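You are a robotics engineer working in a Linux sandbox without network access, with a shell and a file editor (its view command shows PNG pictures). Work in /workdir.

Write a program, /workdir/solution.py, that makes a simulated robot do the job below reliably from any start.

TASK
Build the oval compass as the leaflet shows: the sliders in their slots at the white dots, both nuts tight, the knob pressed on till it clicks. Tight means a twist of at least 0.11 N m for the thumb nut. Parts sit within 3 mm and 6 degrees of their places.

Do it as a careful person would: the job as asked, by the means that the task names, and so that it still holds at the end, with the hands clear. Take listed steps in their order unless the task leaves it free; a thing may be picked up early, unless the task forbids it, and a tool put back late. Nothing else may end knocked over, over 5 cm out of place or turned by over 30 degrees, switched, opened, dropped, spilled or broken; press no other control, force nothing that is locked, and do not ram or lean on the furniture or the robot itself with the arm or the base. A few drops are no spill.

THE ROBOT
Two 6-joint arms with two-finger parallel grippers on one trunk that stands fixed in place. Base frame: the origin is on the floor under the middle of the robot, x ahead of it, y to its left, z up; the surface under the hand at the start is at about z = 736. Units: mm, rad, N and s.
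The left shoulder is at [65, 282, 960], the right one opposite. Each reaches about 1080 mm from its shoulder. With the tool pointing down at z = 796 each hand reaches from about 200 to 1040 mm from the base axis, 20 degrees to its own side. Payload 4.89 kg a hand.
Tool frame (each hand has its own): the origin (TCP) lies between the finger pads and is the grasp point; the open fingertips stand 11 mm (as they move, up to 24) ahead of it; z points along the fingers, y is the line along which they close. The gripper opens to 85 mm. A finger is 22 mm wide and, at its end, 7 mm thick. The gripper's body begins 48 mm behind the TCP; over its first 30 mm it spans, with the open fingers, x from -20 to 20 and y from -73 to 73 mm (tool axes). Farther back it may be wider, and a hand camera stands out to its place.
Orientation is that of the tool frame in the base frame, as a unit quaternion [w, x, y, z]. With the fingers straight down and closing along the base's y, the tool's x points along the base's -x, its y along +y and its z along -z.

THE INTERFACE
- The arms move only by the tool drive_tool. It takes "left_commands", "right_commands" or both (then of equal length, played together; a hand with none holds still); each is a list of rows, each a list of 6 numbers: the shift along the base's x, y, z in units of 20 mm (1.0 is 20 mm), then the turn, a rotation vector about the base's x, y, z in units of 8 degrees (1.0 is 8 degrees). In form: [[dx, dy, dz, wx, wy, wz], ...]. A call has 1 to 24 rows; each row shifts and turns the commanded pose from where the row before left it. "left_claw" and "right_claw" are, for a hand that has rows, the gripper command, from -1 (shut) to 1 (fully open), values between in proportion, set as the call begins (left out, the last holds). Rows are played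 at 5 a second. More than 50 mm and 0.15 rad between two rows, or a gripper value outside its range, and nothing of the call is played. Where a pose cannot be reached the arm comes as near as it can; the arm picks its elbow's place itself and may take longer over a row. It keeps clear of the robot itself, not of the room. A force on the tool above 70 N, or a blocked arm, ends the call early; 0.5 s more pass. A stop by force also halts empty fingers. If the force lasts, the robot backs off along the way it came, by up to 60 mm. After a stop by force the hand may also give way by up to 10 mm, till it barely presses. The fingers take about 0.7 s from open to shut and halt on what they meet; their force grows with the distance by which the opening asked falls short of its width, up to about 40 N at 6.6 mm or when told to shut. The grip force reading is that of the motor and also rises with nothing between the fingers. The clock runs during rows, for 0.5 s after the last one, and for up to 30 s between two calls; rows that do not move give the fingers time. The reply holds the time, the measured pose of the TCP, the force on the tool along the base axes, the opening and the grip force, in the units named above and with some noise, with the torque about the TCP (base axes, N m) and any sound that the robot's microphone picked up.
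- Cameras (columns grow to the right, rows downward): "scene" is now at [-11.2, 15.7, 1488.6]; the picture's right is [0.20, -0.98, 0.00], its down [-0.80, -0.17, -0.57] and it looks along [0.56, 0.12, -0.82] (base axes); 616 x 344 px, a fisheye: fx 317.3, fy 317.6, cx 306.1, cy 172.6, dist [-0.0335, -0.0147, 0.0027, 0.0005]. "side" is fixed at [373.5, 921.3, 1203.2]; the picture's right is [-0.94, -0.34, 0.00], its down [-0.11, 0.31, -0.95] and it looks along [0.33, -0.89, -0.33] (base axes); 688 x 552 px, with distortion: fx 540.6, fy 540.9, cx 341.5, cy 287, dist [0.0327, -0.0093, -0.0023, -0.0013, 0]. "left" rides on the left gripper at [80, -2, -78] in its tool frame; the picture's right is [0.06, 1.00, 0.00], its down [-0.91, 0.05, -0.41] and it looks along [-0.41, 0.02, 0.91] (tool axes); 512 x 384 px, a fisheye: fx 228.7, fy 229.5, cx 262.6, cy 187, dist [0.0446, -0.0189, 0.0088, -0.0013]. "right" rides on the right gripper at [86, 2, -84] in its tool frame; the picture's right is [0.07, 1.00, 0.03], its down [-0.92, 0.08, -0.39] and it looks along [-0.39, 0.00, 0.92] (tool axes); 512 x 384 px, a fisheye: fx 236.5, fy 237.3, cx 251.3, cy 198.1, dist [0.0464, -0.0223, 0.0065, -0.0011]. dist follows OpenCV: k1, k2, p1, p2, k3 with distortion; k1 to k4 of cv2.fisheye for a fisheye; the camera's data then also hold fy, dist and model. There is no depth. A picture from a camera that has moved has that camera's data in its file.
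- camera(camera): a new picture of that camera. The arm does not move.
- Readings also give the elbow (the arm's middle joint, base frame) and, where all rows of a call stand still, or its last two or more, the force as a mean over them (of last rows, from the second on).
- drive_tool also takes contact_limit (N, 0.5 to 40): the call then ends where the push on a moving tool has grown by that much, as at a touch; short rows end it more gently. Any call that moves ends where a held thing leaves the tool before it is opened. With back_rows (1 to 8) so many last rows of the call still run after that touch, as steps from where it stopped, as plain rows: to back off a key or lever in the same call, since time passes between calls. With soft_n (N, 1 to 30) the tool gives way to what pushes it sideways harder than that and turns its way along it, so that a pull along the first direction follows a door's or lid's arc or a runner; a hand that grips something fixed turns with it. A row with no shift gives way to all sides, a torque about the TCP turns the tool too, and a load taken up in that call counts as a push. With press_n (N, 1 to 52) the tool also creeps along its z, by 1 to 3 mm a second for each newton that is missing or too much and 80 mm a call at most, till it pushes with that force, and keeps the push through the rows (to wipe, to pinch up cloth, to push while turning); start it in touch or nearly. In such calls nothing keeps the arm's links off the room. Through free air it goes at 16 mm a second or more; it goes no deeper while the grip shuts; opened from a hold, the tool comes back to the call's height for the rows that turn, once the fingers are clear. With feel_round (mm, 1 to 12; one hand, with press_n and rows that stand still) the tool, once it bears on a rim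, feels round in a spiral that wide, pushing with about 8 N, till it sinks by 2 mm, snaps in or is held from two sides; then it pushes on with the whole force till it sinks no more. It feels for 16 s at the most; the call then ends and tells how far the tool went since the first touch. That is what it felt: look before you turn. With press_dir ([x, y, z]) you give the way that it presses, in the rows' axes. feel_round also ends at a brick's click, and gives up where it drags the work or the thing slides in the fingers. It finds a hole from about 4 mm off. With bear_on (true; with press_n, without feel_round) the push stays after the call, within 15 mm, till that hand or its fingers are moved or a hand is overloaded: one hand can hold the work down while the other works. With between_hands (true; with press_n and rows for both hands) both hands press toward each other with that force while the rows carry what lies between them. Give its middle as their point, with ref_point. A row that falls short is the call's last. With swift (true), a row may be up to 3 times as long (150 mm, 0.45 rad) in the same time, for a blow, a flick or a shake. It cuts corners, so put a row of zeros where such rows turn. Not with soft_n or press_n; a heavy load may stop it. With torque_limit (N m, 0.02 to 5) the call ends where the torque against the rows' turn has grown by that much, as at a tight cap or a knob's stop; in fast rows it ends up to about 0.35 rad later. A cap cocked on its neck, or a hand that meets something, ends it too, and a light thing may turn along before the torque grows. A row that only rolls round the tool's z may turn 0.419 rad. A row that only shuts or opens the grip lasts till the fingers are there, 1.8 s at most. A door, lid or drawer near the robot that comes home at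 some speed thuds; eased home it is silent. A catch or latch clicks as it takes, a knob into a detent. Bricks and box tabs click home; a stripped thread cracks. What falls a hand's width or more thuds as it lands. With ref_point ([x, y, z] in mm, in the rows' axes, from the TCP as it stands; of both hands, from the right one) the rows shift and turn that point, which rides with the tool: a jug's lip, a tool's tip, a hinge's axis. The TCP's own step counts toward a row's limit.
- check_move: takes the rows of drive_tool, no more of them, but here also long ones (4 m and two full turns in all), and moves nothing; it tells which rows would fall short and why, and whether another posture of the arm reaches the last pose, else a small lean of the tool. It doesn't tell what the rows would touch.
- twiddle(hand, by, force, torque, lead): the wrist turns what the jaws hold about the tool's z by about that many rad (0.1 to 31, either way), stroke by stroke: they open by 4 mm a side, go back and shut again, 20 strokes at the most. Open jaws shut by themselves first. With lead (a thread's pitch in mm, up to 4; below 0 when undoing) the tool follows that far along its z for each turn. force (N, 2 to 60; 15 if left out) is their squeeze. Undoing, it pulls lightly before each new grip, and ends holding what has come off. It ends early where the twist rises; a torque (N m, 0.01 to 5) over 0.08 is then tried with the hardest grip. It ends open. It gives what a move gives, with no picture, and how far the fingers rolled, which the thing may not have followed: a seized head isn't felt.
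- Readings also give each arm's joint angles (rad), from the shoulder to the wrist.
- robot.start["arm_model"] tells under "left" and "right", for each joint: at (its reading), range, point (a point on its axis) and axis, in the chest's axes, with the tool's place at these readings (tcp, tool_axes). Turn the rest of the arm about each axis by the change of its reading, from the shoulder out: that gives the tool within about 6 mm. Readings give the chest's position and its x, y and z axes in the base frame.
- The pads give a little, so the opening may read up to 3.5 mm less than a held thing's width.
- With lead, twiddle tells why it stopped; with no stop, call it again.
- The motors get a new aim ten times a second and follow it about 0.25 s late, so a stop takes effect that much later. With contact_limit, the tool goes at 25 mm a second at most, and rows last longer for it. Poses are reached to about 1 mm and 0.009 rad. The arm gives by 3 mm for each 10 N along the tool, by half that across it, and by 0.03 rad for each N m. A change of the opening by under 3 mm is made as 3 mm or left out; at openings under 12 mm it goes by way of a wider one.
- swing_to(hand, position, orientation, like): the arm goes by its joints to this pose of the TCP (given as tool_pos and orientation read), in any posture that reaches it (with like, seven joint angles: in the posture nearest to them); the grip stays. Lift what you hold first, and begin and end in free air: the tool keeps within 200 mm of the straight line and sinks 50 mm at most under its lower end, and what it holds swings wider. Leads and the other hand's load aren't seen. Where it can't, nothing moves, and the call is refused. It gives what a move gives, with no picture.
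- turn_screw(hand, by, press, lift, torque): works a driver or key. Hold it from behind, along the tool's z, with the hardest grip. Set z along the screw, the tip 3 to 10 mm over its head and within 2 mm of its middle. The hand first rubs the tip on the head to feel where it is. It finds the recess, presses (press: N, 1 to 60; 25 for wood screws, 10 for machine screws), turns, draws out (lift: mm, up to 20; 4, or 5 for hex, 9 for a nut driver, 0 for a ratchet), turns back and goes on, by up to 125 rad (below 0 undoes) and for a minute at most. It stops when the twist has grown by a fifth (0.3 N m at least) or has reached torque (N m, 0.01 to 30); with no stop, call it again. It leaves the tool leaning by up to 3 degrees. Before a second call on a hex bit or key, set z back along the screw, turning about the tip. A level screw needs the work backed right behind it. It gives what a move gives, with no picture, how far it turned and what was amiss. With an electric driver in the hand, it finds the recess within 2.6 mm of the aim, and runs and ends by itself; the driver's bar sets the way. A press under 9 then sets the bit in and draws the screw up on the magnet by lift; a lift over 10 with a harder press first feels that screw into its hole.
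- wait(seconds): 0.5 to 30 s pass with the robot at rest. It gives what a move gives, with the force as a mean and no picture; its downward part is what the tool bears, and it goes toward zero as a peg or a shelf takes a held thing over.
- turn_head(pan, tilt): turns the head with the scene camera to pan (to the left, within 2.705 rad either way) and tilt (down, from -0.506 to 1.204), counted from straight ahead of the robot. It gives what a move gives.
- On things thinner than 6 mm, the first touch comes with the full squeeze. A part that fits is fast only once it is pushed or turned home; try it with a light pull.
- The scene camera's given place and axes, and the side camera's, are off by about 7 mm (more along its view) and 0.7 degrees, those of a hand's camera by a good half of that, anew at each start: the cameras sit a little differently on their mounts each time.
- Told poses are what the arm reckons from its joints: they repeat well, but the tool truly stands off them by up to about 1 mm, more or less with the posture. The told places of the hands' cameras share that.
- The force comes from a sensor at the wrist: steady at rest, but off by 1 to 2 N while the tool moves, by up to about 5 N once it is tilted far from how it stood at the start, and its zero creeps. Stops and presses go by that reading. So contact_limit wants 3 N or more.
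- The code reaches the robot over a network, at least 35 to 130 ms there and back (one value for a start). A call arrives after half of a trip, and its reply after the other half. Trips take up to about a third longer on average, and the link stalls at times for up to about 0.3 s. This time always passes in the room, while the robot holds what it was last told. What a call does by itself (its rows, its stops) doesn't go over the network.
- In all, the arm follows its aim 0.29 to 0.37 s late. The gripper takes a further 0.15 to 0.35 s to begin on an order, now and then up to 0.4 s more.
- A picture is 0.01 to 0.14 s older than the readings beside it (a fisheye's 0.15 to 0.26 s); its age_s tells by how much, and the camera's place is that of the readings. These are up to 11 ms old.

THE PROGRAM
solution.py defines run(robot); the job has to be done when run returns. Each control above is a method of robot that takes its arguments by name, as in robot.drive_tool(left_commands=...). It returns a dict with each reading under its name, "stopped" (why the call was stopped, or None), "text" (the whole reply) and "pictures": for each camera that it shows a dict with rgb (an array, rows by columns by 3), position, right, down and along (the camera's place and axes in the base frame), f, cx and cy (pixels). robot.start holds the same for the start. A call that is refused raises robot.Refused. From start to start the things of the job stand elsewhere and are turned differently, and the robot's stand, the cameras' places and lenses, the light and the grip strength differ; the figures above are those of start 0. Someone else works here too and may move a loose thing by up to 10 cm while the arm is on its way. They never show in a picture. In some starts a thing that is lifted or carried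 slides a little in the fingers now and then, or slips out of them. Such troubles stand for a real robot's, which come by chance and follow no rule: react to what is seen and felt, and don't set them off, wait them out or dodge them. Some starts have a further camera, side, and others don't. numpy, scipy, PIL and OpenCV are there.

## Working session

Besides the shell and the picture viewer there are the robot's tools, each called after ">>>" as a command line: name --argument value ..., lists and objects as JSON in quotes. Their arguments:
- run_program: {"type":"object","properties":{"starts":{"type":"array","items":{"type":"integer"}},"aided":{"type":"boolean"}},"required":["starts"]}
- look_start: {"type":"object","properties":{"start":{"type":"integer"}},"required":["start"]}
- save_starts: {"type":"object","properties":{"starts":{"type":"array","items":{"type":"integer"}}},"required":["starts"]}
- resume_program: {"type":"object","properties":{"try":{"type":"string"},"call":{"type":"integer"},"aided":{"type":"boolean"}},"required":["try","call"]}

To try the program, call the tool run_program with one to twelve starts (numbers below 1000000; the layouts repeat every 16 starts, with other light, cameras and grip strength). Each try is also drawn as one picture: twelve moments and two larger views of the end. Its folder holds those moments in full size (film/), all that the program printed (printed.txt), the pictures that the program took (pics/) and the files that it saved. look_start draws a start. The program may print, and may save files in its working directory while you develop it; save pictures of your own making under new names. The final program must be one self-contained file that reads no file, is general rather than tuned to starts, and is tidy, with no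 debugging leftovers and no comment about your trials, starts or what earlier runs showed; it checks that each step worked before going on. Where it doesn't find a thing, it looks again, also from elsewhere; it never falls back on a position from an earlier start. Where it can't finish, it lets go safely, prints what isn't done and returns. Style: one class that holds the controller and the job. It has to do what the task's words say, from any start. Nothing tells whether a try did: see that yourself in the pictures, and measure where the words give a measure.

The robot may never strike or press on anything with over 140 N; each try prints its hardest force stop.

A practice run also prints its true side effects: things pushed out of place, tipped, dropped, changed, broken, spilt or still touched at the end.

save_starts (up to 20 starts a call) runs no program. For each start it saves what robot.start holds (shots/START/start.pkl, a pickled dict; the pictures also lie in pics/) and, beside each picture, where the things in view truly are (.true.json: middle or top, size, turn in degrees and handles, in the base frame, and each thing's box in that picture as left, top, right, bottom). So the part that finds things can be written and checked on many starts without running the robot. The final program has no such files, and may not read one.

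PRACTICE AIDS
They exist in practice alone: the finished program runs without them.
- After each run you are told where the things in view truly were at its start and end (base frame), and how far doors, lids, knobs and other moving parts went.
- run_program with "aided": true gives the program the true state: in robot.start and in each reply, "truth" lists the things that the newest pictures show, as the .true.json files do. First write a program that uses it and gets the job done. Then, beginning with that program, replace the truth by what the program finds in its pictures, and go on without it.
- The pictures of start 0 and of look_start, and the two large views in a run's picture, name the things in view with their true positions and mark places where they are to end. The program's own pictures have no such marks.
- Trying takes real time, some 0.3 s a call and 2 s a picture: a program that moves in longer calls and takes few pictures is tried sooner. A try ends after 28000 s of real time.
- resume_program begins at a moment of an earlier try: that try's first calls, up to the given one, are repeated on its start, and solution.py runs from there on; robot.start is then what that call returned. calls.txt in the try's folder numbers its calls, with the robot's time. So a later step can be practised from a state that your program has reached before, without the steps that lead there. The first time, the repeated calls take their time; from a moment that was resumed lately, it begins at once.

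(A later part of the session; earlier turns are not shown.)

```bash
cd /workdir && sed -n 1,420p src/d_job.py
```

```text
# ---------------------------------------------------------------- the robot at work

STILL = [0.0] * 6
LEANS = (0, 12, -12, 22, -22, 30, -30, 60, -60, 68, -68, 90, -90, 115, -115, 150, -150, 180)
SPOTS = np.array([shift(x, y, 0) for x in range(430, 781, 25) for y in range(-300, 301, 25)])
TIGHT_TWIST = 0.19  # N m: the 0.11 that the task asks for, and a margin
TRIES = 7


class CompassBuilder:
    """Works with one hand at a time. Heights count from the table top, as that hand reckons it.
    A step that finds something amiss raises RuntimeError and is then tried anew."""

    def __init__(self, robot):
        self.robot, self.state, self.hand = robot, robot.start, HANDS[0]
        self.table = dict.fromkeys(HANDS, TABLE_GUESS)
        self.mount = dict.fromkeys(HANDS, np.eye(4))
        self.eye = {hand: carry(inv(self.told_pose(hand)), robot.start["pictures"][hand]["position"])
                    for hand in HANDS}
        self.table_tint, self.dots_used = {}, dict.fromkeys(HANDS, 0)
        self.scale, self.surveys, self.look_alikes = 1.0, 0, []
        self.heights = np.zeros(CELLS.shape[:2], np.float32)
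        self.parts = [SimpleNamespace(kind=kind, pose=None, seated=False, misses=0) for kind in
                      ("disc", "slider", "slider", "arm", "nut", "nut", "knob", "pencil")]
        self.disc, self.arm, self.knob, self.pencil = (self.parts[i] for i in (0, 3, 6, 7))
        self.sliders, self.nuts = self.parts[1:3], self.parts[4:6]
        self.held = self.grip = None
        self.chance = np.random.default_rng(0)

    # ------------------------------------------------------------ moving

    def told_pose(self, hand):
        pose = shift(self.state[f"{hand}_tool_pos"])
        pose[:3, :3] = Rotation.from_quat(np.roll(self.state[f"{hand}_orientation"], -1)).as_matrix()
        return pose

    def pose(self):
        return raised(self.told_pose(self.hand), -self.table[self.hand])

    def reading(self, name):
        return self.state[f"{self.hand}_{name}"]

    def upright(self, place, roll):
        """The tool's pose at this place with the fingers straight down and this roll of the wrist."""
        x, _, _, _ = wrist_axes(self.hand, place, -Z)
        return shift(place) @ turn(Z, heading(-x) - np.degrees(roll)) @ DOWN

    def drive(self, rows, gap=None, **limits):
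        """Plays the rows; returns why they were stopped, if they were."""
        if gap is not None:
            limits[f"{self.hand}_claw"] = float(np.clip(gap / 42.5 - 1, -1, 1))
        for first in range(0, len(rows), 24):
            commands = {f"{self.hand}_commands": np.array(rows[first:first + 24], float).tolist()}
            self.state = self.robot.drive_tool(**commands, **limits)
            if self.held:
                self.held.pose = self.pose() @ inv(self.grip.tool)
                if ("left the tool" in (self.state["stopped"] or "")
                        or self.reading("finger_gap") < 0.5 * self.grip.width):
                    lost, self.held = self.held, None
                    lost.pose = raised(lost.pose, -lost.pose[2, 3])
                    raise RuntimeError(f"the {lost.kind} left the fingers")
            if self.state["stopped"]:
                return self.state["stopped"]
        return None

    def move(self, *poses, gap=None, step=40.0):
        """Moves through free air along these poses."""
        rows = []
        for start, end in zip((self.pose(),) + poses, poses):
            rows += rows_between(self.hand, start, end, step) + [STILL]
        stopped = self.drive(rows + [STILL], gap)
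        if stopped:
            raise RuntimeError(f"a free move ended early: {stopped}")

    def off_by(self, pose):
        """How far the fingertips are from where this pose has them; a degree counts as 1.2 mm."""
        error = inv(pose @ shift(0, 0, 30)) @ self.pose() @ shift(0, 0, 30)
        return max(length(error[:3, 3]), 70 * Rotation.from_matrix(error[:3, :3]).magnitude())

    def align(self, pose):
        """Goes exactly to a near pose. The arm ignores small steps, so it gets there by a hop."""
        for _ in range(3):
            if self.off_by(pose) > 0.45:
                self.move(raised(pose, 4) @ turn(Z, 1.6), pose)
        if self.off_by(pose) > 2:
            raise RuntimeError("the arm does not reach its aim")

    def probe(self, pose, step=2.0):
        """Goes slowly towards a pose till the hand touches something; returns the way left."""
        self.drive(rows_between(self.hand, self.pose(), pose, step) + [STILL], contact_limit=4)
        return length(pose[:3, 3] - self.pose()[:3, 3])

    def rise(self, height, step=12.0):
        self.move(raised(self.pose(), height), step=step)

    def unload(self):
        """Takes a downward push off the work."""
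        self.drive([[0, 0, max(self.reading("ft_force")[2], 0) / 2.8 / 20, 0, 0, 0]])

    def span(self, gap=None):
        """Points that span the hand and what it holds, in the tool frame."""
        points = hand_points(self.reading("finger_gap") if gap is None else gap)
        if self.held:
            points = np.vstack([points, carry(inv(self.grip.tool), self.filling(self.held.kind))])
        return points

    def travel(self, pose, gap=None):
        """Goes up, across and down to a pose, as high as what stands on the way asks for."""
        start = self.pose()
        floor = min(start[2, 3], pose[2, 3])
        ends = [raised(end, floor - end[2, 3]) for end in (start, pose)]
        depth = depths_in(self.obstacles(self.held), 10, way(self.hand, *ends, 60), self.span(gap)).max()
        over = [raised(end, max(floor + depth + 14 - end[2, 3], 0)) for end in (start, pose)]
        stops = [stop for stop, end in zip(over, (start, pose)) if stop[2, 3] > end[2, 3] + 1]
        self.move(*stops, pose, gap=gap, step=25.0 if self.held else 40.0)

    def park(self):
        rest = shift(480, 400 * SIDE[self.hand], 250) @ DOWN
        if self.off_by(rest) > 10:
            self.travel(rest, gap=30)

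    def use(self, hand):
        if hand != self.hand:
            self.park()
            self.hand = hand

    # ------------------------------------------------------------ what is where

    def bodies(self, kind, pose=np.eye(4)):
        return [carry(pose, body * self.scale) for body in BODIES[kind]]

    def placed(self, parts):
        return [body for part in parts if part and part.pose is not None
                for body in self.bodies(part.kind, part.pose)]

    def filling(self, kind):
        """Points all over a part, in its own frame."""
        corners = [body[::1 + len(body) // 40] for body in self.bodies(kind)]
        return np.vstack([c.mean(0) + (c - c.mean(0)) * (share, share, 1) for c in corners
                          for share in np.linspace(1, 0, 2 + int(np.ptp(c[:, 0]) / 30))])

    def middle(self, part):
        corners = np.vstack(self.bodies(part.kind)[:OUTLINED[part.kind]])
        return carry(part.pose, (corners.min(0) + corners.max(0)) / 2)

    def on(self, part, place):
        """A place given on a part of scale 1, as a pose over the table."""
        return part.pose @ resized(place, self.scale)

    def obstacles(self, *left_out):
        return with_bodies(self.heights, self.placed(
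            [part for part in self.parts if all(part is not other for other in left_out)]))

    def chart(self, *views):
        """Takes what the views show into the map of heights."""
        seen = np.min([heights_seen(view, self.placed(self.parts)) for view in views], 0)
        below = ((length(CELLS[..., :2] - views[-1].pose[:2, 3]) < 120)
                 & (sample(grow(views[-1].clear, -6), project(views[-1], CELLS)) > 0.5))
        self.heights = np.minimum(seen, np.maximum(self.heights, LEVELS[5] * below))

    # ------------------------------------------------------------ looking

    def settle(self, view):
        """Gives the view its camera's true pose, as far as that is known by now."""
        view.pose = raised(view.told, -self.table[view.hand]) @ self.mount[view.hand]
        return view

    def snap(self):
        view = read_picture(self.robot.camera(camera=self.hand)["pictures"][self.hand])
        view.hand = self.hand
        self.settle(view)
        pixels = np.dstack(np.mgrid[:view.rgb.shape[0], :view.rgb.shape[1]][::-1])
        gripper = draw(view, [carry(self.pose(), b) for b in gripper_bodies(self.reading("finger_gap"))])
        view.clear = ((length(pixels - view.centre) < 1.08 * view.focal[0])
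                      & ~grow(gripper, 2 if self.dots_used[self.hand] else 10))
        view.clear[[0, -1]] = view.clear[:, [0, -1]] = False
        if self.hand not in self.table_tint:
            beneath = length(at_height(view, pixels, 0) - (650, view.pose[1, 3], 0)) < 190
            self.table_tint[self.hand] = np.median(view.tint[view.clear & beneath], 0)
        sort_colours(view, self.table_tint[self.hand])
        return view

    def look_at(self, point, attitude, distance=165.0, ray=(-0.1, 0, 1)):
        """A view of a point along a ray (in tool axes), with the hand in about this attitude. It
        backs off, and leans towards its shoulder, as far as room and reach make it."""
        towards = unit((LEFT_SHOULDER * (1, SIDE[self.hand], 1) - point) * (1, 1, 0))
        choices = [(lean, more) for lean in range(0, 50, 4) for more in range(0, 160, 15)]
        poses = np.array([shift(point) @ turn(np.cross(Z, towards), lean) @ shift(-attitude[:3, 3])
                          @ attitude @ shift(-self.eye[self.hand] - (distance + more) * unit(np.array(ray)))
                          for lean, more in choices])
        gap = None if self.held else 30
        depths = depths_in(self.obstacles(self.held), 15, poses, self.span(gap)).max(1)
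        costs = np.dot(choices, (1, 0.25)) + 5 * np.maximum(depths + 20, 0)
        self.travel(poses[np.argmin(costs + 1e4 * ~in_reach(self.hand, poses, 0))], gap)
        return self.snap()

    def sweep(self):
        """Views of the whole table from both hands, from other places each time."""
        views = []
        for hand in sorted(HANDS, key=lambda other: other != self.hand):
            self.use(hand)
            for x, y, lean in ((600, 270, 0), (780, 270, 20), (780, 70, 20), (570, 60, 0)):
                dx, dy, yaw = self.chance.uniform(-40, 40, 3) * min(self.surveys, 1)
                self.travel(shift(x + dx, (y + dy) * SIDE[hand], 230) @ turn(Z, yaw) @ turn(Y, -lean) @ DOWN, 5)
                views.append(self.snap())
        self.surveys += 1
        return views

    def survey(self):
        """Finds the disc and the loose parts anywhere on the table and maps what else is there."""
        views = self.sweep()
        disc = max(map(sight_disc, views), key=lambda found: found.score)
        if disc.score < 0.3:
            raise RuntimeError("the disc is not to be seen")
        if self.disc.pose is None:
            self.scale, self.disc.pose = disc.scale, shift(disc.place)
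        self.shift_assembly(shift(disc.place - self.disc.pose[:3, 3]) @ self.disc.pose)
        if not any(self.dots_used.values()):
            self.heights = np.min([heights_seen(view, self.placed(self.parts)) for view in views], 0)
            self.calibrate(HANDS[int(disc.place[1] < 0)])
        views = [self.settle(view) for view in views]
        for kind in COLOUR:
            self.take_stock(views, kind)
        self.heights = np.min([heights_seen(view, self.placed(self.parts)) for view in views], 0)

    def take_stock(self, views, kind):
        """Puts the loose parts of a kind where the views agree best on seeing one."""
        built = self.placed([part for part in self.parts if part.seated])
        found = [sightings(view, kind, self.scale, built) for view in views]
        taken = [place for other, place in self.look_alikes if other == kind]
        near = 45 if kind == "arm" else 18

        def support(one):
            return one.score + sum(max([other.score ** 3 for other in seen
                                        if length(other.place - one.place) < near], default=0) for seen in found)

        for part in (part for part in self.parts if part.kind == kind and not part.seated):
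            free = [one for seen in found for one in seen if one.score > 0.4
                    and all(length((one.place - place)[:2]) > 24 for place in taken)]
            part.pose = max(free, key=support).pose if free else None
            taken += [self.middle(part)] if free else []

    def calibrate(self, hand):
        """Learns on the disc's dots how this hand's camera sits, and the height of the table."""
        self.use(hand)
        centre, views = self.middle(self.disc), []
        for i in range(9):
            attitude = turn(carry(turn(Z, 137 * i), X), 20) @ self.upright(centre, 0.5 * i - 2)
            ray = (0.22 * np.cos(2.1 * i) - 0.15, 0.4 * np.sin(2.1 * i), 1)
            views.append(self.look_at(centre, attitude, 180 + 20 * (i % 3), ray))
            found = sight_disc(views[-1])
            centre = found.place if found.score > 0.3 else centre
        mount, dots, agreement = fit_mount(views)
        if len(dots) == 0 or agreement < 0.7:
            self.shift_assembly(shift((centre - self.disc.pose[:3, 3]) * (1, 1, 0)) @ self.disc.pose)
            raise RuntimeError("the views of the disc's dots do not agree")
        if len(dots) == len(DOTS):
            self.scale = np.sqrt(dots.var(0).sum() / DOTS.var(0).sum())
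        self.mount[hand], self.dots_used[hand] = mount, len(dots)
        for other in HANDS:
            if other == hand or not self.dots_used[other]:
                self.table[other] = dots[:, 2].mean() - DISC_TOP * self.scale
        self.see_disc(self.settle(views[-1]))

    def fit(self, views, kind, pose, slack, **options):
        holes = [hole * self.scale for hole in HOLES.get(kind, ())]
        return fit_pose(views, self.bodies(kind)[:OUTLINED[kind]], pose, slack, holes, **options)

    def sight_part(self, view, part):
        """The patch near the part's last known place that looks most like it."""
        others = self.placed([other for other in self.parts if other.seated])
        place = self.middle(part)
        found = [one for one in sightings(view, part.kind, self.scale, others)
                 if one.score > 0.4 and length((one.place - place)[:2]) < 170]
        return max(found, key=lambda one: one.score - length((one.place - place)[:2]) / 500, default=None)

    def examine(self, part):
        """Measures how a loose part lies, from aslant and from above. Tells whether it is there."""
        for side in (1, -1, 1):
            views, seen = [], []
            for slant, distance in ((0.5 * side, 215), (0, 175 if part is self.arm else 150)):
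                place = self.middle(part)
                attitude = self.across(place, part) if part is self.arm else self.upright(place, 0.0)
                views.append(self.look_at(place, attitude @ spin(0.5 * slant * X), distance, (-0.05, -slant / 2, 1)))
                seen.append(self.sight_part(views[-1], part))
                part.pose = seen[-1].pose if seen[-1] else part.pose
            if not any(seen) and side < 0:
                break
            if all(seen) and self.measure(part, views, seen):
                self.chart(*views)
                return True
        return False

    def measure(self, part, views, seen):
        """Tries each way in which the part may lie against the views; keeps the one that fits best.
        It may lean or lie on something only if it is higher than it would be on the table."""
        lift = meeting_point([v.pose[:3, 3] for v in views], [one.place for one in seen]) - seen[-1].place
        half_turn = shift(seen[-1].place) @ turn(Z, 180) @ shift(-seen[-1].place)
        guesses = seen[-1].guesses + [half_turn @ pose for pose in seen[-1].guesses
                                      if part is self.arm or abs(pose[2, 2]) < 0.9]
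        hidden = self.placed([other for other in self.parts if other.seated])
        middle = carry(inv(part.pose), self.middle(part))
        fits = [self.fit(views, part.kind, guess, (6, 6, 0.1, 0, 0, 12), hidden=hidden) for guess in guesses]
        if max(match for _, match in fits) < (0.95 if part is self.arm else 0.65):
            for guess in guesses:
                pose, match = self.fit(views, part.kind, shift(lift) @ guess, (6, 6, 6, 15, 15, 12),
                                       hidden=hidden, reaches=(9, 6, 4, 3, 2, 2))
                if (carry(pose, middle) - carry(guess, middle))[2] > 2.5:
                    fits.append((pose, match - 0.05))
        pose, match = max(fits, key=lambda fit: fit[1] + 0.05 * (fit[0][2, 2] > 0.9))
        part.pose = pose if match > 0.45 else part.pose
        return match > 0.45

    def shift_assembly(self, disc_pose):
        motion = disc_pose @ inv(self.disc.pose)
        for part in self.parts:
            if part.seated or part is self.disc:
                part.pose = motion @ part.pose

    def see_disc(self, view):
        """Measures the disc's place on its rim, and its heading on the dots while they show."""
        found = sight_disc(view)
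        if found.score < 0.2:
            return False
        self.shift_assembly(shift(found.place - self.disc.pose[:3, 3]) @ self.disc.pose)
        pose, match = self.fit([view], "disc", self.disc.pose, (5, 5, 0, 0, 0, 0),
                               hidden=self.placed([self.held, self.arm]))
        dots = at_height(view, sight_dots(view, pose[:3, 3]), DISC_TOP * self.scale)
        self.shift_assembly(pose if self.arm.seated else fit_dots(pose, dots, self.scale))
        return match > 0.4

    def see_slider(self, view, slider):
        """Measures a slider in its slot, on its neck and stud."""
        bodies, hidden = self.bodies("slider")[1:], self.placed([self.held])
        tries = [slider.pose @ shift(x, 0, 0) for x in range(-40, 41, 2)]
        neck = block([(12, 2), (6, 2)], NECK_TOP, NECK_TOP) * self.scale
        guess = max(tries, key=lambda pose: sample(view.masks["light"][0], project(view, carry(pose, neck))).mean()
                    - 1e-3 * length(pose[:3, 3] - slider.pose[:3, 3]))
        slider.pose, match = fit_pose([view], bodies, guess, (5, 0.5, 0, 0, 0, 1), hidden=hidden, pivot=guess)
        return match > 0.45

    def see_arm(self, view):
        """Measures the arm on its studs, and with it the parts that it carries and links."""
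        riders = [part for part in self.parts[4:] if part.seated]
        mounts = [inv(self.arm.pose) @ part.pose for part in riders]
        guess = self.sight_arm(view)
        hidden = self.placed([self.held])
        covers = sum((self.bodies(part.kind, guess @ mount) for part, mount in zip(riders, mounts)), hidden)
        holes = [] if self.pencil.seated else [HOLES["arm"][-1] * self.scale]
        pose, match = fit_pose([view], self.bodies("arm"), guess, (6, 6, 0, 0, 0, 6), holes, covers, (9, 5, 3, 2))
        studs = [pose @ shift(x * self.scale, 0, 0) for x in STUD_HOLES]
        for i, nut in enumerate(self.nuts):
            if nut.seated:
                studs[i], nut_match = self.fit([view], "nut", shift(studs[i][:2, 3], nut.pose[2, 3]),
                                               (3, 3, 0, 0, 0, 0), hidden=hidden)
                match = min(match, nut_match)
        if match < 0.4:
            return False
        self.arm.pose = pose
        for part, mount in zip(riders, mounts):
            part.pose = pose @ mount
        spokes = [(stud - self.disc.pose)[:3, 3] * (1, 1, 0) for stud in studs]
        self.disc.pose = shift(self.disc.pose[:3, 3]) @ turn(Z, heading(np.cross(Z, spokes[0]) + spokes[1]))
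        for slider, nut, seat, stud in zip(self.sliders, self.nuts, SLIDER_SEATS, studs):
            slider.pose = self.on(self.disc, seat)
            slider.pose[:2, 3] = stud[:2, 3]
            nut.pose = stud if nut.seated else nut.pose
        return True

    def sight_arm(self, view):
        """Of all poses that the studs let the arm take on the disc, the one most like the view."""
        swings = np.array([resized(swung(angle), self.scale) for angle in range(-36, 54, 3)])
        headings = self.disc.pose @ np.array([turn(Z, angle) for angle in range(0, 360, 3)])
        poses = (headings[:, None] @ swings).reshape(-1, 4, 4)

        def count(colour, points):
            places = self.scale * np.array(points) @ poses[:, :3, :3].transpose(0, 2, 1) + poses[:, None, :3, 3]
            return sample(view.masks[colour][0] & view.clear, project(view, places)).sum(1)

        votes = (count("warm", [(x, y, ARM_TOP) for x in range(-82, 83, 4) for y in (-8, 8)])
                 - count("warm", along_loop(block([(88, 14)], ARM_TOP, ARM_TOP)[[0, 2, 6, 4]], 4)[0]))
        for nut, x in zip(self.nuts, STUD_HOLES):
            votes += nut.seated * count("dark", circle(10, ARM_TOP + NUT_TOP, x, 16))
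        return poses[np.argmax(votes - 0.1 * length((poses - self.arm.pose)[:, :3, 3]))]

    def across(self, place, part):
        """An upright tool pose from which a long part shows from side to side of the picture."""
        pose = self.upright(place, 0.0)
        return pose @ turn(-Z, wrap(heading(part.pose[:3, 0]) - heading(pose[:3, 1]), 180))

    def inspect(self, place, attitude=None):
        """Looks down on a place on the disc and measures what has been built so far."""
        for attempt in range(4):
            point = self.on(self.disc, place)[:3, 3]
            if self.arm.seated or attitude is None:
                attitude = self.across(point, self.arm) if self.arm.seated else self.upright(point, 0.0)
            view = self.look_at(point, attitude, 165 + 25 * attempt)
            if not self.see_disc(view):
                if attempt == 1 and not self.held:
                    self.survey()
            elif length(self.on(self.disc, place)[:3, 3] - point) < 20:
                if not self.arm.seated or self.see_arm(view):
                    return view
        raise RuntimeError("the compass does not look as it should")

    def slider_errors(self):
        """How far each slider stands from its dots."""
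        return [length((slider.pose - self.on(self.disc, seat))[:2, 3]) if slider.seated else np.inf
                for slider, seat in zip(self.sliders, SLIDER_SEATS)]

    # ------------------------------------------------------------ picking and placing

    def grips(self, part):
        """Every way to take the part as it lies, with the tool's pose in the part's frame."""
        poses = [part.pose @ turn(Z, twist) for twist in range(0, 180, SYMMETRY[part.kind])]
        if part is self.arm and abs(part.pose[2, 1]) > 0.1:
            cant = part.pose[2, 1]
            poses += [raised(part.pose @ spin(-np.arcsin(cant) * X), -11 * self.scale * abs(cant))]
        found = []
        for pose, hold, lean in itertools.product(poses, HOLDS[part.kind], LEANS):
```

```bash
cd /workdir && sed -n 420,810p src/d_job.py; cat src/z_debug.py
```

```text
        for pose, hold, lean in itertools.product(poses, HOLDS[part.kind], LEANS):
            tips = shift(hold.point * self.scale) @ turn(Z, hold.angle) @ turn(Y, lean) @ DOWN
            rest = np.eye(4) if abs(lean) < 80 else resized(RESTS[part.kind][:2][-1], self.scale)
            frames = (pose @ tips, rest @ tips)
            if any(frame[2, 2] > -0.3 or abs(frame[2, 1]) > 0.4 for frame in frames):
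                continue
            width = hold.width * self.scale
            floors = (1.2, max(hold.floor * self.scale, 1.0) if abs(lean) < 80 else 1.0)
            depth = min(hold.depth, *((frame[2, 3] - floor - np.abs(frame[2, :2]) @ (11, width / 2 + 12))
                                      / -frame[2, 2] for frame, floor in zip(frames, floors)))
            if depth + 11 * abs(np.sin(np.radians(lean))) > 2:
                found.append(SimpleNamespace(
                    pose=pose, tool=tips @ shift(0, 0, depth - tip_length(width)), lean=abs(lean), rest=rest,
                    width=width, gap=width + hold.play,
                    cost=hold.cost + 0.5 * (hold.depth - depth) + 40 * abs(frames[0][2, 1])
                    + 10 * (lean != 0) + 0.15 * abs(lean) + 60 * (abs(lean) > 80)
                    + 60 * (abs(lean) > 80 and abs(pose[2, 2]) < 0.5)))
        return found

    def effort(self, hand, poses, gap, heights):
        """What speaks against each of these tool poses; infinite where it is out of reach."""
        points = hand_points(gap)
        lowest = (poses[:, 2, :3] @ points[points[:, 2] < 0].T).min(1) + poses[:, 2, 3]
        costs = crowding(heights, poses, points) + 1.5 * roll_of(hand, poses) ** 2
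        return np.where(in_reach(hand, poses) & (lowest > 8), costs, np.inf)

    def free_spot(self, hand, part, grip):
        """The best pose in which to put the part down on the table from this grip, and its cost."""
        if grip.lean < 80:
            rests = [turn(Z, yaw) for yaw in range(0, 360, 30)]
        else:
            rests = [turn(Z, 180 + yaw - heading(grip.rest[:3, 2])) @ grip.rest for yaw in (-30, 0, 30)]
        poses = (SPOTS[:, None] @ np.array(rests)).reshape(-1, 4, 4)
        poses = poses[in_reach(hand, poses @ grip.tool)]
        if len(poses) == 0:
            return None, np.inf
        heights = self.obstacles(part)
        if part is self.disc:
            costs = self.work_place_costs(poses)
        else:
            ground = np.diag([1, 1, 0, 1]) @ poses
            costs = crowding(heights, ground, self.filling(part.kind)[::3], (15, 30, 50))
            costs += 0.03 * length((poses - self.disc.pose)[:, :2, 3]) + 0.05 * np.maximum(poses[:, 0, 3] - 650, 0)
        costs += 0.01 * length((poses - part.pose)[:, :2, 3])
        best = np.argsort(costs)[:200]
        costs = costs[best] + self.effort(hand, poses[best] @ grip.tool, grip.gap, heights)
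        return poses[best[costs.argmin()]], costs.min()

    def work_place_costs(self, poses):
        """What speaks against building on a disc at each of these poses: both hands must reach all
        of it, and there must be room round it, round the arm's end and for the circling camera."""
        heights = self.obstacles(self.disc)
        end = carry(ARM_SEAT, circle(20, 0, PENCIL_HOLE, 6)) * (1, 1, 0)
        ground = np.vstack([circle(r, 0, count=r // 4) for r in (20, 50, 85)] + [end]) * self.scale
        costs = crowding(heights, poses, np.vstack([ground, circle(150, 100, count=24)]), (15, 30, 50))
        for hand, corner in itertools.product(HANDS, np.vstack([circle(80, 0, count=4), end[:1]])):
            tools = np.tile(DOWN, (len(poses), 1, 1))
            tools[:, :, 3] = poses @ np.r_[corner * self.scale + 60 * Z, 1]
            costs += 1000 * ~in_reach(hand, tools)
        return costs

    def choose_grip(self, part, seat):
        """The best hand and grip. The grip is `direct` if it can take the part to its seat at once."""
        grips, heights, choices = self.grips(part), self.obstacles(part), []
        for hand in HANDS if grips else ():
            costs = self.effort(hand, np.array([g.pose @ g.tool for g in grips]), grips[0].gap, heights)
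            costs += 3 * (hand != self.hand) + self.chance.uniform(0, 8 * part.misses, len(grips))
            choices += [(cost + grip.cost, hand, grip) for cost, grip in zip(costs, grips) if cost < np.inf]
        for _, hand, grip in sorted(choices, key=lambda choice: choice[0])[:25]:
            grip.direct = seat is not None and (
                grip.lean < 80 if part is self.pencil else grip.lean == 0 and part.pose[2, 2] > 0.997)
            _, cost = self.seating(hand, part, grip, seat) if grip.direct else self.free_spot(hand, part, grip)
            if cost < np.inf:
                return hand, grip
        part.pose = None
        raise RuntimeError(f"no hand can take the {part.kind} as it lies")

    def seating(self, hand, part, grip, seat):
        """The best of the poses in which the part fills its seat, and its cost."""
        poses = seat @ np.array([turn(Z, twist) for twist in range(0, 360, SYMMETRY[part.kind])])
        heights = self.obstacles(part, self.disc, self.arm, *self.sliders)
        costs = self.effort(hand, poses @ grip.tool, grip.gap, heights)
        return poses[costs.argmin()], costs.min()

    def find(self, part, seat=None):
        """Measures the part with the hand that suits it best; returns that hand's best grip."""
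        hand = None
        for _ in range(5):
            if part.pose is None:
                self.survey()
            if part.pose is None:
                self.look_alikes.clear()
                continue
            place = self.middle(part)
            if hand is None:
                near = in_reach(self.hand, self.upright(place + 24 * Z, 0.0))
                hand = self.hand if near else HANDS[int(place[1] < 0)]
            if not self.dots_used[hand]:
                self.calibrate(hand)
            self.use(hand)
            if part is self.disc:
                self.chart(self.inspect(np.eye(4)))
            elif not self.examine(part):
                self.look_alikes.append((part.kind, place))
                part.pose = hand = None
                continue
            hand, grip = self.choose_grip(part, seat)
            if hand == self.hand:
                return grip
        raise RuntimeError(f"the {part.kind} is not to be found")

    def grasp(self, part, grip):
        """Comes down round the part and closes on it."""
        pose = grip.pose @ grip.tool
        top = np.vstack(self.placed([part]))[:, 2].max()
        above = raised(pose, max(top + 12 - carry(pose, 24 * Z)[2], 22))
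        self.travel(above, grip.gap)
        if part is self.disc:
            self.align(above)
        part.misses += 1
        if self.probe(pose, 3.0) > 3.5:
            raise RuntimeError(f"the fingers met something on their way to the {part.kind}")
        self.drive([STILL] * 2, gap=0)
        if not -3.5 < self.reading("finger_gap") - grip.width < 4:
            raise RuntimeError(f"the jaws did not close on the {part.kind}")
        part.misses = 0
        slip = (inv(pose) @ self.pose())[:3, 3]
        grip.tool = grip.tool @ shift(slip * (1, 0, 1))

    def pick(self, part, grip):
        self.grasp(part, grip)
        self.held, self.grip = part, grip
        self.rise(32 if part is self.pencil else 16, step=6.0)

    def let_go(self, play=10.0):
        """Opens the jaws a little and draws the hand up, clear of the part."""
        tall, self.held = self.held is self.pencil, None
        self.drive([STILL] * 2, gap=self.reading("finger_gap") + play)
        self.rise(55 if tall else 30)

    def put_down(self):
        """Sets what the hand holds on a free spot of the table, upright if the grip allows it."""
        part, grip = self.held, self.grip
        spot, _ = self.free_spot(self.hand, part, grip)
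        self.travel(raised(spot @ grip.tool, 16))
        self.probe(raised(spot @ grip.tool, -6))
        self.let_go(grip.gap - grip.width)
        part.pose = spot

    def fetch(self, part, seat):
        """Takes the part in a grip that can seat it, by way of the table where it has to."""
        for _ in range(5):
            grip = self.find(part, seat)
            self.pick(part, grip)
            if grip.direct:
                return
            self.put_down()
        raise RuntimeError(f"the {part.kind} does not come to stand where it can be taken")

    def present(self, part, seat_of, viewpoint):
        """Fetches the part and measures both it and the compass anew. `seat_of` gives the part's
        seat by the newest measures. Returns the tool's pose that has the part in it."""
        self.fetch(part, seat_of())
        seat, _ = self.seating(self.hand, part, self.grip, seat_of())
        twist = inv(seat_of()) @ seat
        view = self.inspect(viewpoint, seat @ self.grip.tool)
        self.see_held(view)
        return view, lambda: seat_of() @ twist @ self.grip.tool

    def see_held(self, view):
        pass

    def insert(self, seat, depth):
        """Lowers the held part from `depth` over its seat into it; tries a little aside if it
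        lands on a rim."""
        for aside in ((0, 0), (1.3, 0), (-1.3, 0), (0, 1.3), (0, -1.3)):
            aim = shift(carry(turn(Z, heading(seat[:3, 1]) - 90), np.r_[aside, 0])) @ seat
            self.travel(raised(aim, depth + 8))
            self.align(raised(aim, depth + 4))
            if self.probe(raised(aim, -3), 1.5) < 3 + min(depth / 2, 6):
                return
        raise RuntimeError(f"the {self.held.kind} does not go into its place")

    # ------------------------------------------------------------ the leaflet's steps

    def arm_near_disc(self, margin):
        points = carry(inv(self.disc.pose) @ self.arm.pose, np.linspace(-85, 85, 35)[:, None] * X * self.scale)
        return length(points[:, :2]).min() < (DISC_RADIUS + 11) * self.scale + margin

    def lay_out_disc(self):
        if not any(self.dots_used.values()):
            self.survey()
        for _ in range(4):
            if self.arm.pose is None or self.arm_near_disc(25):
                grip = self.find(self.arm)
                if not self.arm_near_disc(8):
                    break
                self.pick(self.arm, grip)
                self.put_down()
        if self.work_place_costs(self.disc.pose[None])[0] > 25:
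            self.pick(self.disc, self.find(self.disc))
            self.put_down()
            self.dots_used = {hand: min(count, 1) for hand, count in self.dots_used.items()}
        for hand in sorted(HANDS, key=lambda other: other != self.hand):
            if self.dots_used[hand] < len(DOTS):
                self.calibrate(hand)

    def fit_slider(self, index):
        slider, place = self.sliders[index], SLIDER_SEATS[index]
        if not slider.seated:
            entry = place @ shift(SLOT_ENTRY - length(place[:2, 3]), 0, 0)
            _, aim = self.present(slider, lambda: self.on(self.disc, entry), shift(10, -10, DISC_TOP))
            self.insert(aim(), 8 * self.scale)
            self.held = None
            self.drive([STILL] * 2, gap=14)
            self.drive([STILL] * 2, gap=0)
            self.probe(shift((self.on(self.disc, place) - self.on(self.disc, entry))[:3, 3]) @ self.pose(), 3.0)
            self.let_go()
            slider.pose, slider.seated = self.on(self.disc, place), True
        for _ in range(3):
            if not self.see_slider(self.inspect(place @ shift(-12, 0, 0)), slider):
                slider.seated = False
                raise RuntimeError("the slider is not in its slot")
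            if self.slider_errors()[index] < 0.8:
                return
            self.nudge(slider, self.on(self.disc, place), shift(0, 0, 12), 6, 90)
        raise RuntimeError("the slider does not stay at its dots")

    def nudge(self, part, pose, tips, width, angle):
        """Takes a built-in part with the fingertips at this place on it and slides it to a pose."""
        tools = np.array([resized(tips, self.scale) @ turn(Z, angle + half) @ DOWN @ shift(0, 0, -24.3)
                          for half in (0, 180)])
        tool = tools[np.abs(roll_of(self.hand, pose @ tools)).argmin()]
        grip = SimpleNamespace(pose=part.pose, tool=tool, width=width * self.scale, gap=width + 10)
        self.grasp(part, grip)
        self.probe(pose @ inv(part.pose) @ self.pose())
        self.let_go()
        part.pose = pose

    def fit_arm(self):
        def seat():
            first, second = (self.on(slider, shift(0, 0, NECK_TOP))[:3, 3] for slider in self.sliders)
            return (shift((first + second) / 2) @ turn(Z, heading(second - first))
                    @ shift(-np.mean(STUD_HOLES) * self.scale, 0, 0))

        if not self.arm.seated:
            view, aim = self.present(self.arm, seat, shift(10, -15, DISC_TOP))
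            self.insert(aim(), (STUD_TOP - NECK_TOP) * self.scale)
            self.let_go()
            self.arm.pose, self.arm.seated = seat(), True
        self.true_up()

    def true_up(self):
        """Checks that the sliders stand at their dots, and swings the arm till they do."""
        for _ in range(4):
            view = self.inspect(ARM_SEAT @ shift(-10, 0, ARM_TOP))
            if max(self.slider_errors()) < 1.3:
                return view
            tips, width = (shift(PIN, 0, 15), 18) if self.knob.seated else (shift(PIN, 0, 9), 6)
            self.nudge(self.arm, self.on(self.disc, ARM_SEAT), tips, width, 0)
        raise RuntimeError("the sliders do not stay at their dots")

    def fit_nut(self, index):
        nut, place = self.nuts[index], shift(STUD_HOLES[index], 0, ARM_TOP + THREAD_LENGTH)
        if not nut.seated:
            _, aim = self.present(nut, lambda: self.on(self.arm, place), ARM_SEAT @ place)
            self.insert(aim(), (STUD_TOP - NECK_TOP - ARM_TOP - THREAD_LENGTH) * self.scale)
            self.held, nut.seated, nut.turned, nut.tight = None, True, 0.0, False
            nut.pose = shift(nut.pose[:2, 3], self.on(self.arm, place)[2, 3])
        elif not nut.tight:
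            self.inspect(ARM_SEAT @ place)
            self.travel(self.upright(self.middle(nut) + 45 * Z, 0.0), 34)
            self.probe(raised(self.pose(), -22))
        if not nut.tight:
            self.run_down(nut)
            self.let_go(8)
        self.true_up()

    def roll(self, angle, step=0.4):
        """Rows that roll the tool about its own z."""
        count = int(np.ceil(abs(angle) / step))
        return [[0, 0, 0, 0, 0, -np.degrees(angle / count) / 8]] * count if count else []

    def take_nut(self, nut, roll):
        """Opens round the nut, rolls the wrist back to this angle and centres it on the nut."""
        self.unload()
        self.drive([STILL] + self.roll(roll - self.reading("joint angles")[-1]), gap=24.6 * self.scale + 8)
        sunk = min(nut.turned / (2 * np.pi) * THREAD_PITCH, THREAD_LENGTH * self.scale)
        aim = self.upright(nut.pose[:3, 3] + (5.5 + tip_length(25) - sunk) * Z, roll)
        self.align(aim)

    def run_down(self, nut):
        """Screws the nut down stroke by stroke. A push on it keeps the disc from turning along."""
        width = 24.6 * self.scale
        for _ in range(12):
            self.take_nut(nut, -2.8)
            stopped = self.drive([STILL] + self.roll(5.6), gap=width - 3.5, press_n=8, torque_limit=0.1)
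            nut.turned += self.reading("joint angles")[-1] + 2.8
            if self.reading("finger_gap") < width - 2.5:
                raise RuntimeError("the jaws did not close on the nut")
            if stopped and self.tighten(nut):
                if nut.turned < 0.6 * 2 * np.pi * THREAD_LENGTH / THREAD_PITCH:
                    raise RuntimeError("the nut binds before it is down")
                nut.tight = True
                nut.pose[2, 3] = self.arm.pose[2, 3] + ARM_TOP * self.scale
                return
        raise RuntimeError("the nut does not get tight")

    def tighten(self, nut):
        """Turns on in small steps; tells whether the twist at the wrist got high enough."""
        self.take_nut(nut, -1.0)
        self.drive([STILL] * 5, gap=0, press_n=15)
        slack = self.reading("moment")[2]
        for _ in range(20):
            self.drive(self.roll(0.035))
            if self.reading("moment")[2] - max(slack, 0) > TIGHT_TWIST:
                self.unload()
                return True
        return False

    def fit_knob(self):
        place = shift(PIN, 0, ARM_TOP)
        if not self.knob.seated:
            _, aim = self.present(self.knob, lambda: self.on(self.arm, place), ARM_SEAT @ place)
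            self.insert(aim(), (PIN_TOP - ARM_TOP) * self.scale)
            self.let_go()
            self.knob.pose, self.knob.seated, self.knob.clicked = self.on(self.arm, place), True, False
        if not self.knob.clicked:
            self.inspect(ARM_SEAT @ place)
            top = self.upright(self.on(self.knob, shift(0, 0, KNOB_TOP))[:3, 3] + tip_length(0) * Z, 0.0)
            self.travel(raised(top, 14), 0)
            self.align(raised(top, 8))
            if not 0.5 < self.probe(raised(top, -4), 1.5) < 9:
                raise RuntimeError("the knob is not on its pin")
            for force in (20, 30, 40, 52):
                self.drive([STILL] * 6, press_n=force)
                self.knob.clicked = any(sound in str(self.state.get("heard")) for sound in ("snap", "click"))
                if self.knob.clicked:
                    break
            self.unload()
            self.rise(25)
            if not self.knob.clicked:
                raise RuntimeError("the knob did not click")
        self.true_up()

    def fit_pencil(self):
        place = shift(PENCIL_HOLE, 0, ARM_TOP - COLLAR_FOOT)
        if not self.pencil.seated:
            _, aim = self.present(self.pencil, lambda: self.on(self.arm, place), ARM_SEAT @ shift(40, 0, ARM_TOP))
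            self.insert(aim(), COLLAR_FOOT * self.scale)
            self.let_go()
            self.pencil.pose, self.pencil.seated = self.on(self.arm, place), True
        self.true_up()

    # ------------------------------------------------------------ the job

    def recover(self):
        """Leaves the hand empty and clear of the work."""
        if self.held:
            self.rise(25)
            self.put_down()
        else:
            self.let_go()

    def attempt(self, name, step, *arguments):
        for tries in range(TRIES + 1):
            try:
                if tries:
                    self.recover()
                if tries < TRIES:
                    step(*arguments)
                    return True
            except (RuntimeError, self.robot.Refused) as trouble:
                print(f"{name}: {trouble}")
        return False

    def build(self):
        steps = [("disc", self.lay_out_disc), ("first slider", self.fit_slider, 0),
                 ("second slider", self.fit_slider, 1), ("arm", self.fit_arm),
                 ("first nut", self.fit_nut, 0), ("second nut", self.fit_nut, 1),
                 ("knob", self.fit_knob), ("pencil", self.fit_pencil)]
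        self.use(HANDS[1])
        while steps and self.attempt(*steps[0]):
            del steps[0]
        self.park()
        print("Not done: " + ", ".join(step[0] for step in steps) if steps else "The compass is built.")


def run(robot):
    CompassBuilder(robot).build()


import pickle, time, traceback, gzip
np.set_printoptions(suppress=True)
NAMES={'disc':'slotted disc','slider':'stud slider','arm':'drawing arm','nut':'thumb nut','knob':'guide knob','pencil':'collared pencil'}
def fmt(x):
    if isinstance(x,SimpleNamespace):
        if hasattr(x,'kind'): return x.kind
        if hasattr(x,'lean'): return f"grip(lean {x.lean} cost {x.cost:.1f} direct {getattr(x,'direct',None)} at {carry(x.tool,24*Z).round(1)})"
        if hasattr(x,'score'): return f"sight({x.score:.2f} {x.place.round()})"
        if hasattr(x,'rgb'): return f"v{x.n}"
        return 'ns'
    if isinstance(x,np.ndarray):
        if x.shape==(4,4): return f"<{x[:3,3].round(1)} h{heading(x[:3,0]):.1f} t{angle_between(x[:3,2],Z):.1f}>"
        return str(x.round(1)) if x.size<8 else 'arr'
    if isinstance(x,(tuple,list)): return '('+', '.join(map(fmt,x))+')' if len(x)<7 else f'[{len(x)}]'
    if isinstance(x,float): return f'{x:.2f}'
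    return 'fn' if callable(x) else str(x)
class Spy:
    def __init__(s,r): s.r=r; s.start=r.start; s.Refused=r.Refused; s.n=0; s.truth=[]
    def __getattr__(s,k):
        def f(**kw):
            out=getattr(s.r,k)(**kw); s.n+=1
            if k=='camera': s.truth=out.get('truth') or []; s.pic=out['pictures'][kw['camera']]
            return out
        return f
class Debug(CompassBuilder):
    depth=0; nv=0; logf=None
    def log(s,*a):
        if Debug.logf is None: Debug.logf=open('log.txt','w')
        print(f"{s.robot.n:3d} {s.state['time']:5.0f}",' '*s.depth,*a,file=Debug.logf,flush=True)
    def versus(s,part):
        if part.pose is None: return f'{part.kind} None'
        c=np.vstack(s.bodies(part.kind)); lo=c.min(0)*(1,1,0); m=carry(part.pose,(lo+c.max(0))/2)+s.table[s.hand]*Z
        ts=[t for t in s.robot.truth if t['name']==NAMES[part.kind]]
        if not ts: return f'{part.kind} {fmt(part.pose)}'
        t=min(ts,key=lambda t:length(m-t['centre']))
        return f"{part.kind} {fmt(part.pose)} ERR {(m-t['centre']).round(1)} true yaw {t['yaw']} tilt {t['tilt']}"
    def snap(s):
        v=super().snap(); v.n=Debug.nv; Debug.nv+=1
        pic=dict(s.robot.pic); pic['rgb']=cv2.imencode('.png',np.asarray(pic['rgb'],np.uint8))[1]
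        pickle.dump(dict(pic=pic,hand=s.hand,state={k:x for k,x in s.state.items() if k!='pictures'},truth=s.robot.truth,call=s.robot.n,
            me={k:(x.astype(np.uint8) if k=='heights' else x) for k,x in vars(s).items() if k not in('robot','state','depth')}),gzip.open(f'v{v.n:03d}.pkl','wb',1))
        s.log(f'snap v{v.n}',s.hand,fmt(s.pose())); return v
    def drive(s,rows,gap=None,**k):
        try: return super().drive(rows,gap,**k)
        finally:
            if k or s.state['stopped'] or s.state.get('heard') or gap==0: s.log('drive',len(rows),gap and round(gap,1),k,fmt(s.pose()),'F',s.reading('ft_force'),'M',s.reading('moment')[2],'gap',s.reading('finger_gap'),(s.state['stopped'] or '')[:70],s.state.get('heard') or '')
def spy(name,after=None):
    def f(s,*a,**k):
        s.depth+=1
        try: out=getattr(CompassBuilder,name)(s,*a,**k)
        except RuntimeError as e:
            s.depth-=1; s.log(name,fmt(a),'RAISED',e); raise
        s.depth-=1; s.log(name,fmt(a),'->',fmt(out),after(s,*a) if after else ''); return out
    setattr(Debug,name,f)
for n in 'choose_grip probe insert put_down nudge tighten true_up lay_out_disc fit_slider fit_arm fit_nut fit_knob fit_pencil sight_part recover grasp'.split(): spy(n)
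spy('fit'); spy('align',lambda s,p:f'off {s.off_by(p):.2f}')
spy('measure',lambda s,p,*a:s.versus(p)); spy('see_disc',lambda s,v:s.versus(s.disc))
spy('see_slider',lambda s,v,p:s.versus(p)+fmt(s.slider_errors())); spy('see_arm',lambda s,v:s.versus(s.arm)+fmt(s.slider_errors()))
spy('see_held',lambda s,*v:s.versus(s.held))
spy('calibrate',lambda s,h:f"{s.mount[h][:3,3].round(2)} {(cv2.Rodrigues(s.mount[h][:3,:3])[0].ravel()*100).round(2)} table {s.table[h]:.2f} k {s.scale:.4f} dots {s.dots_used[h]}")
spy('survey',lambda s:'\n      '+'\n      '.join(s.versus(p) for p in s.parts))
def run(robot):
    t=time.time(); b=Debug(Spy(robot))
    try: b.build()
    finally: print('views',Debug.nv,'real',round(time.time()-t),'cpu',round(time.process_time()))
```

```bash
cd /workdir && cat tmp/ed.py tmp/dev.py tmp/list.py; ls runs; ls runs/020*; ls tmp | head -100
```

```text
def edit(name,*pairs):
    p='/workdir/src/'+name; s=open(p).read()
    for a,b in zip(pairs[::2],pairs[1::2]):
        assert s.count(a)==1,(s.count(a),a)
        s=s.replace(a,b)
    open(p,'w').write(s)
def redef(name,fn,text):
    import re
    p='/workdir/src/'+name; s=open(p).read()
    m=re.search(r'^( *)def '+fn+r'\(',s,re.M); ind=m.group(1)
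    e=re.compile(r'\n(\n+) {0,%d}\S'%len(ind)).search(s,m.end())
    end=e.start()+1 if e else len(s.rstrip('\n'))+1
    s=s[:m.start()]+text.strip('\n')+'\n'+s[end:] if text else s[:m.start()]+s[end:].lstrip('\n')
    open(p,'w').write(s)
import sys,glob,pickle,json,os
src=''.join(open(f).read() for f in sorted(glob.glob('/workdir/src/[a-y]_*.py')))
exec(compile(src,'sol','exec'))
def q2T(p,q):
    T=shift(p);T[:3,:3]=Rotation.from_quat([q[1],q[2],q[3],q[0]]).as_matrix();return T
def save(name,ims,cols=3):
    ims=list(ims)
    while len(ims)%cols: ims.append(np.zeros_like(ims[0]))
    cv2.imwrite(name,np.vstack([np.hstack(ims[i:i+cols]) for i in range(0,len(ims),cols)])[...,::-1].astype(np.uint8))
PAL=dict(table=(40,70,40),light=(255,255,255),dark=(140,60,200),green=(0,255,0),teal=(0,200,220),warm=(255,130,0))
def classes(v):
    im=np.zeros(v.rgb.shape,np.uint8);im[v.clear]=110
    for k,c in PAL.items(): im[v.masks[k]]=c
    return im
def overlay(v,bodies,pose,holes=(),size=300,half=None):
    placed=[carry(pose,b) for b in bodies]
    _,px,_,_=outline(v,placed,[carry(pose,h) for h in holes],1.0)
    c=(px.min(0)+px.max(0))/2; half=half or np.ptp(px,axis=0).max()/2+10; s=size/2/half
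    M=np.array([[s,0,size/2-s*c[0]],[0,s,size/2-s*c[1]]])
    im=v.rgb.copy(); im[grow(v.clear,1)&~v.clear]=(0,0,255)
    im=cv2.warpAffine(im,M,(size,size),flags=cv2.INTER_CUBIC).clip(0,255).astype(np.uint8)
    for p in px*s+M[:,2]: cv2.circle(im,tuple(np.round(p).astype(int)),1,(255,0,255),-1)
    return im[::-1,::-1].copy()
import json,glob,pickle,sys
for s in map(int,sys.argv[1:]):
    st=pickle.load(open(f'shots/{s}/start.pkl','rb'))
    print('==',s,st['left_tool_pos'],st['right_tool_pos'],st['head pan, tilt'],list(st['pictures']))
    seen={}
    for f in glob.glob(f'shots/{s}/pics/*.true.json'):
        for t in json.load(open(f))['things']:
            seen[(t['name'],tuple(t['centre']))]=t
    for k in sorted(seen):
        t=seen[k]
        if t['name'] in('stem cap','lead tube'):continue
        print('  ',t['name'],t['centre'],t['size'],t['yaw'],t['tilt'],t['foot_top_z'],{a:b for a,b in t.items() if a not in('name','centre','size','yaw','tilt','foot_top_z','box')} or '')
002_start8
003_start0
004_start0
006_start0
007_start0
008_start14
009_start14
010_start14
011_start14
012_start14
013_start14
014_start14
015_start14
016_start14
017_start14
018_start14
019_start14
020_start0
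020_start4
020_start6
020_start8
runs/020_start0:
calls.txt
film
film.png
log.txt
pics
printed.txt
solution.py
v000.pkl
v001.pkl
v002.pkl
v003.pkl
v004.pkl
v005.pkl
v006.pkl
v007.pkl
v008.pkl
v009.pkl
v010.pkl
v011.pkl
v012.pkl
v013.pkl
v014.pkl
v015.pkl
v016.pkl
v017.pkl

runs/020_start4:
calls.txt
film
film.png
log.txt
pics
printed.txt
solution.py
v000.pkl
v001.pkl
v002.pkl
v003.pkl
v004.pkl
v005.pkl
v006.pkl
v007.pkl
v008.pkl
v009.pkl
v010.pkl
v011.pkl
v012.pkl
v013.pkl
v014.pkl
v015.pkl
v016.pkl
v017.pkl

runs/020_start6:
calls.txt
film
film.png
log.txt
pics
printed.txt
solution.py
v000.pkl
v001.pkl
v002.pkl
v003.pkl
v004.pkl
v005.pkl
v006.pkl
v007.pkl
v008.pkl
v009.pkl
v010.pkl
v011.pkl
v012.pkl
v013.pkl
v014.pkl
v015.pkl
v016.pkl
v017.pkl
v018.pkl
v019.pkl

runs/020_start8:
calls.txt
film
film.png
log.txt
pics
printed.txt
solution.py
v000.pkl
v001.pkl
v002.pkl
v003.pkl
v004.pkl
v005.pkl
v006.pkl
v007.pkl
v008.pkl
v009.pkl
v010.pkl
v011.pkl
v012.pkl
v013.pkl
v014.pkl
v015.pkl
v016.pkl
v017.pkl
v018.pkl
v019.pkl
a.png
b.png
cal.py
cam.py
col.py
dev.py
ed.py
h2.py
list.py
run.py
scenes0.png
scenes1.png
t1.py
t2.py
v9.py
v9b.py
```

```bash
cd /workdir && for s in 0 8; do echo == $s; grep -v "^ *[0-9]* *[0-9]* *\(fit \|snap\|sight_part\)" runs/020_start$s/log.txt | cut -c1-220; done
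```

```text
== 0
 36    49     see_disc (v16) -> True disc <[914.5 198.5  -0. ] h-2.4 t0.0> ERR [-0.5 -0.5 -0.5] true yaw -2.0 tilt 0
 36    49    calibrate (left) -> None [-1.65 -3.3   2.58] [-0.98  0.6  -0.2 ] table 734.99 k 1.0663 dots 4
 36    49   survey () -> None 
      disc <[914.5 198.5  -0. ] h-2.4 t0.0> ERR [-0.5 -0.5 -0.5] true yaw -2.0 tilt 0
      slider <[777.6 158.2  -0. ] h46.7 t0.0> ERR [-0.4 -0.8 -0.8] true yaw -134.0 tilt 0
      slider <[506.3  55.5  -0. ] h108.2 t0.0> ERR [ 0.3 -0.5 -0.8] true yaw 107.0 tilt 0
      arm <[603.6  99.4  -0. ] h80.5 t0.0> ERR [-0.4 -0.6 -0.9] true yaw -100.0 tilt 0
      nut <[819.  -26.2  14.9] h-35.1 t180.0> ERR [ 2.  -1.2 -0.5] true yaw 115.0 tilt 0
      nut <[630.4 -86.5  14.9] h-7.6 t180.0> ERR [-0.6  0.5 -0.5] true yaw -121.0 tilt 0
      knob <[669.4 127.6   9.6] h17.3 t90.0> ERR [-4.4  4.4 -0.4] true yaw -164.0 tilt 90
      pencil <[909.4  31.   15.5] h-157.4 t0.0> ERR [ 5.4  6.  -1. ] true yaw -118.0 tilt 0
 38    56   see_disc (v17) -> True disc <[914.5 198.6  -0. ] h-2.6 t0.0> ERR [-0.5 -0.4 -0.5] true yaw -2.0 tilt 0
== 8
 36    46     see_disc (v16) -> True disc <[846.  107.4  -0. ] h-136.7 t0.0> ERR [-0.   0.4  0.2] true yaw -137.0 tilt 0
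 36    46    calibrate (left) -> None [ 1.01 -2.94  6.38] [-0.27  0.08  0.55] table 734.84 k 1.0446 dots 4
 36    46   survey () -> None 
      disc <[846.  107.4  -0. ] h-136.7 t0.0> ERR [-0.   0.4  0.2] true yaw -137.0 tilt 0
      slider <[ 698.3 -214.1    0. ] h-146.1 t0.0> ERR [-0.7  0.9 -0.3] true yaw 33.0 tilt 0
      slider <[868.9 -52.5   0. ] h-141.1 t0.0> ERR [-0.1  1.5 -0.3] true yaw 35.0 tilt 0
      arm <[750.1 107.4   0. ] h103.4 t0.0> ERR [ 0.1  3.4 -3.3] true yaw -77.0 tilt 21
      nut <[766.1 -67.   13. ] h66.9 t90.0> ERR [-3.1 -4.2  5.8] true yaw 144.0 tilt 0
      nut <[ 801.6 -181.3    0. ] h137.7 t0.0> ERR [-0.4  0.7  0.2] true yaw -51.0 tilt 0
      knob <[585.6  53.6   9.4] h80.7 t90.0> ERR [-0.3  1.   0.2] true yaw 87.0 tilt 90
      pencil <[1016.3  620.8   10.4] h55.2 t94.0> ERR [ 65.7 745.3 -47.5] true yaw -78.0 tilt 0
 40    55   measure (arm, (v17, v18), (sight(0.86 [748. 105.   9.]), sight(0.82 [749. 105.   9.]))) -> True arm <[751.6 103.5   0. ] h-76.6 t0.0> ERR [ 1.6 -0.5 -3.3] true yaw -77.0 tilt 21
 40    55   choose_grip (arm, None) -> (left, grip(lean 0 cost 5.6 direct False at [-57.5   0.    1.3])) 
 42    62     drive 11 None {'contact_limit': 4} <[737.7 159.7  24.6] h103.1 t179.8> F [-0.2, -0.2, 0.4] M 0.0 gap 34.6  
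 42    62    probe (<[738.2 159.4  25.3] h103.4 t180.0>, 3.00) -> 0.98 
 43    64    drive 2 0 {} <[737.7 159.7  24.8] h103.1 t179.8> F [0.1, -0.1, 0.2] M 0.01 gap 23.8  
 43    64   grasp (arm, grip(lean 0 cost 5.6 direct False at [-57.8   0.    0.8])) -> None 
 46    72     drive 13 None {'contact_limit': 4} <[579.5 154.1  24.9] h150.0 t180.0> F [-0.2, 0.4, 0.0] M 0.0 gap 23.8 stopped in row 11 (left hand): the force on the tool changed by as muc 
 46    72    probe (<[579.9 153.9  18.8] h150.0 t180.0>) -> 6.12 
 48    75   put_down () -> None 
 50    78   see_disc (v19) -> True disc <[845.9 107.3  -0. ] h-136.7 t0.0> ERR [-0.1  0.3  0.2] true yaw -137.0 tilt 0
```

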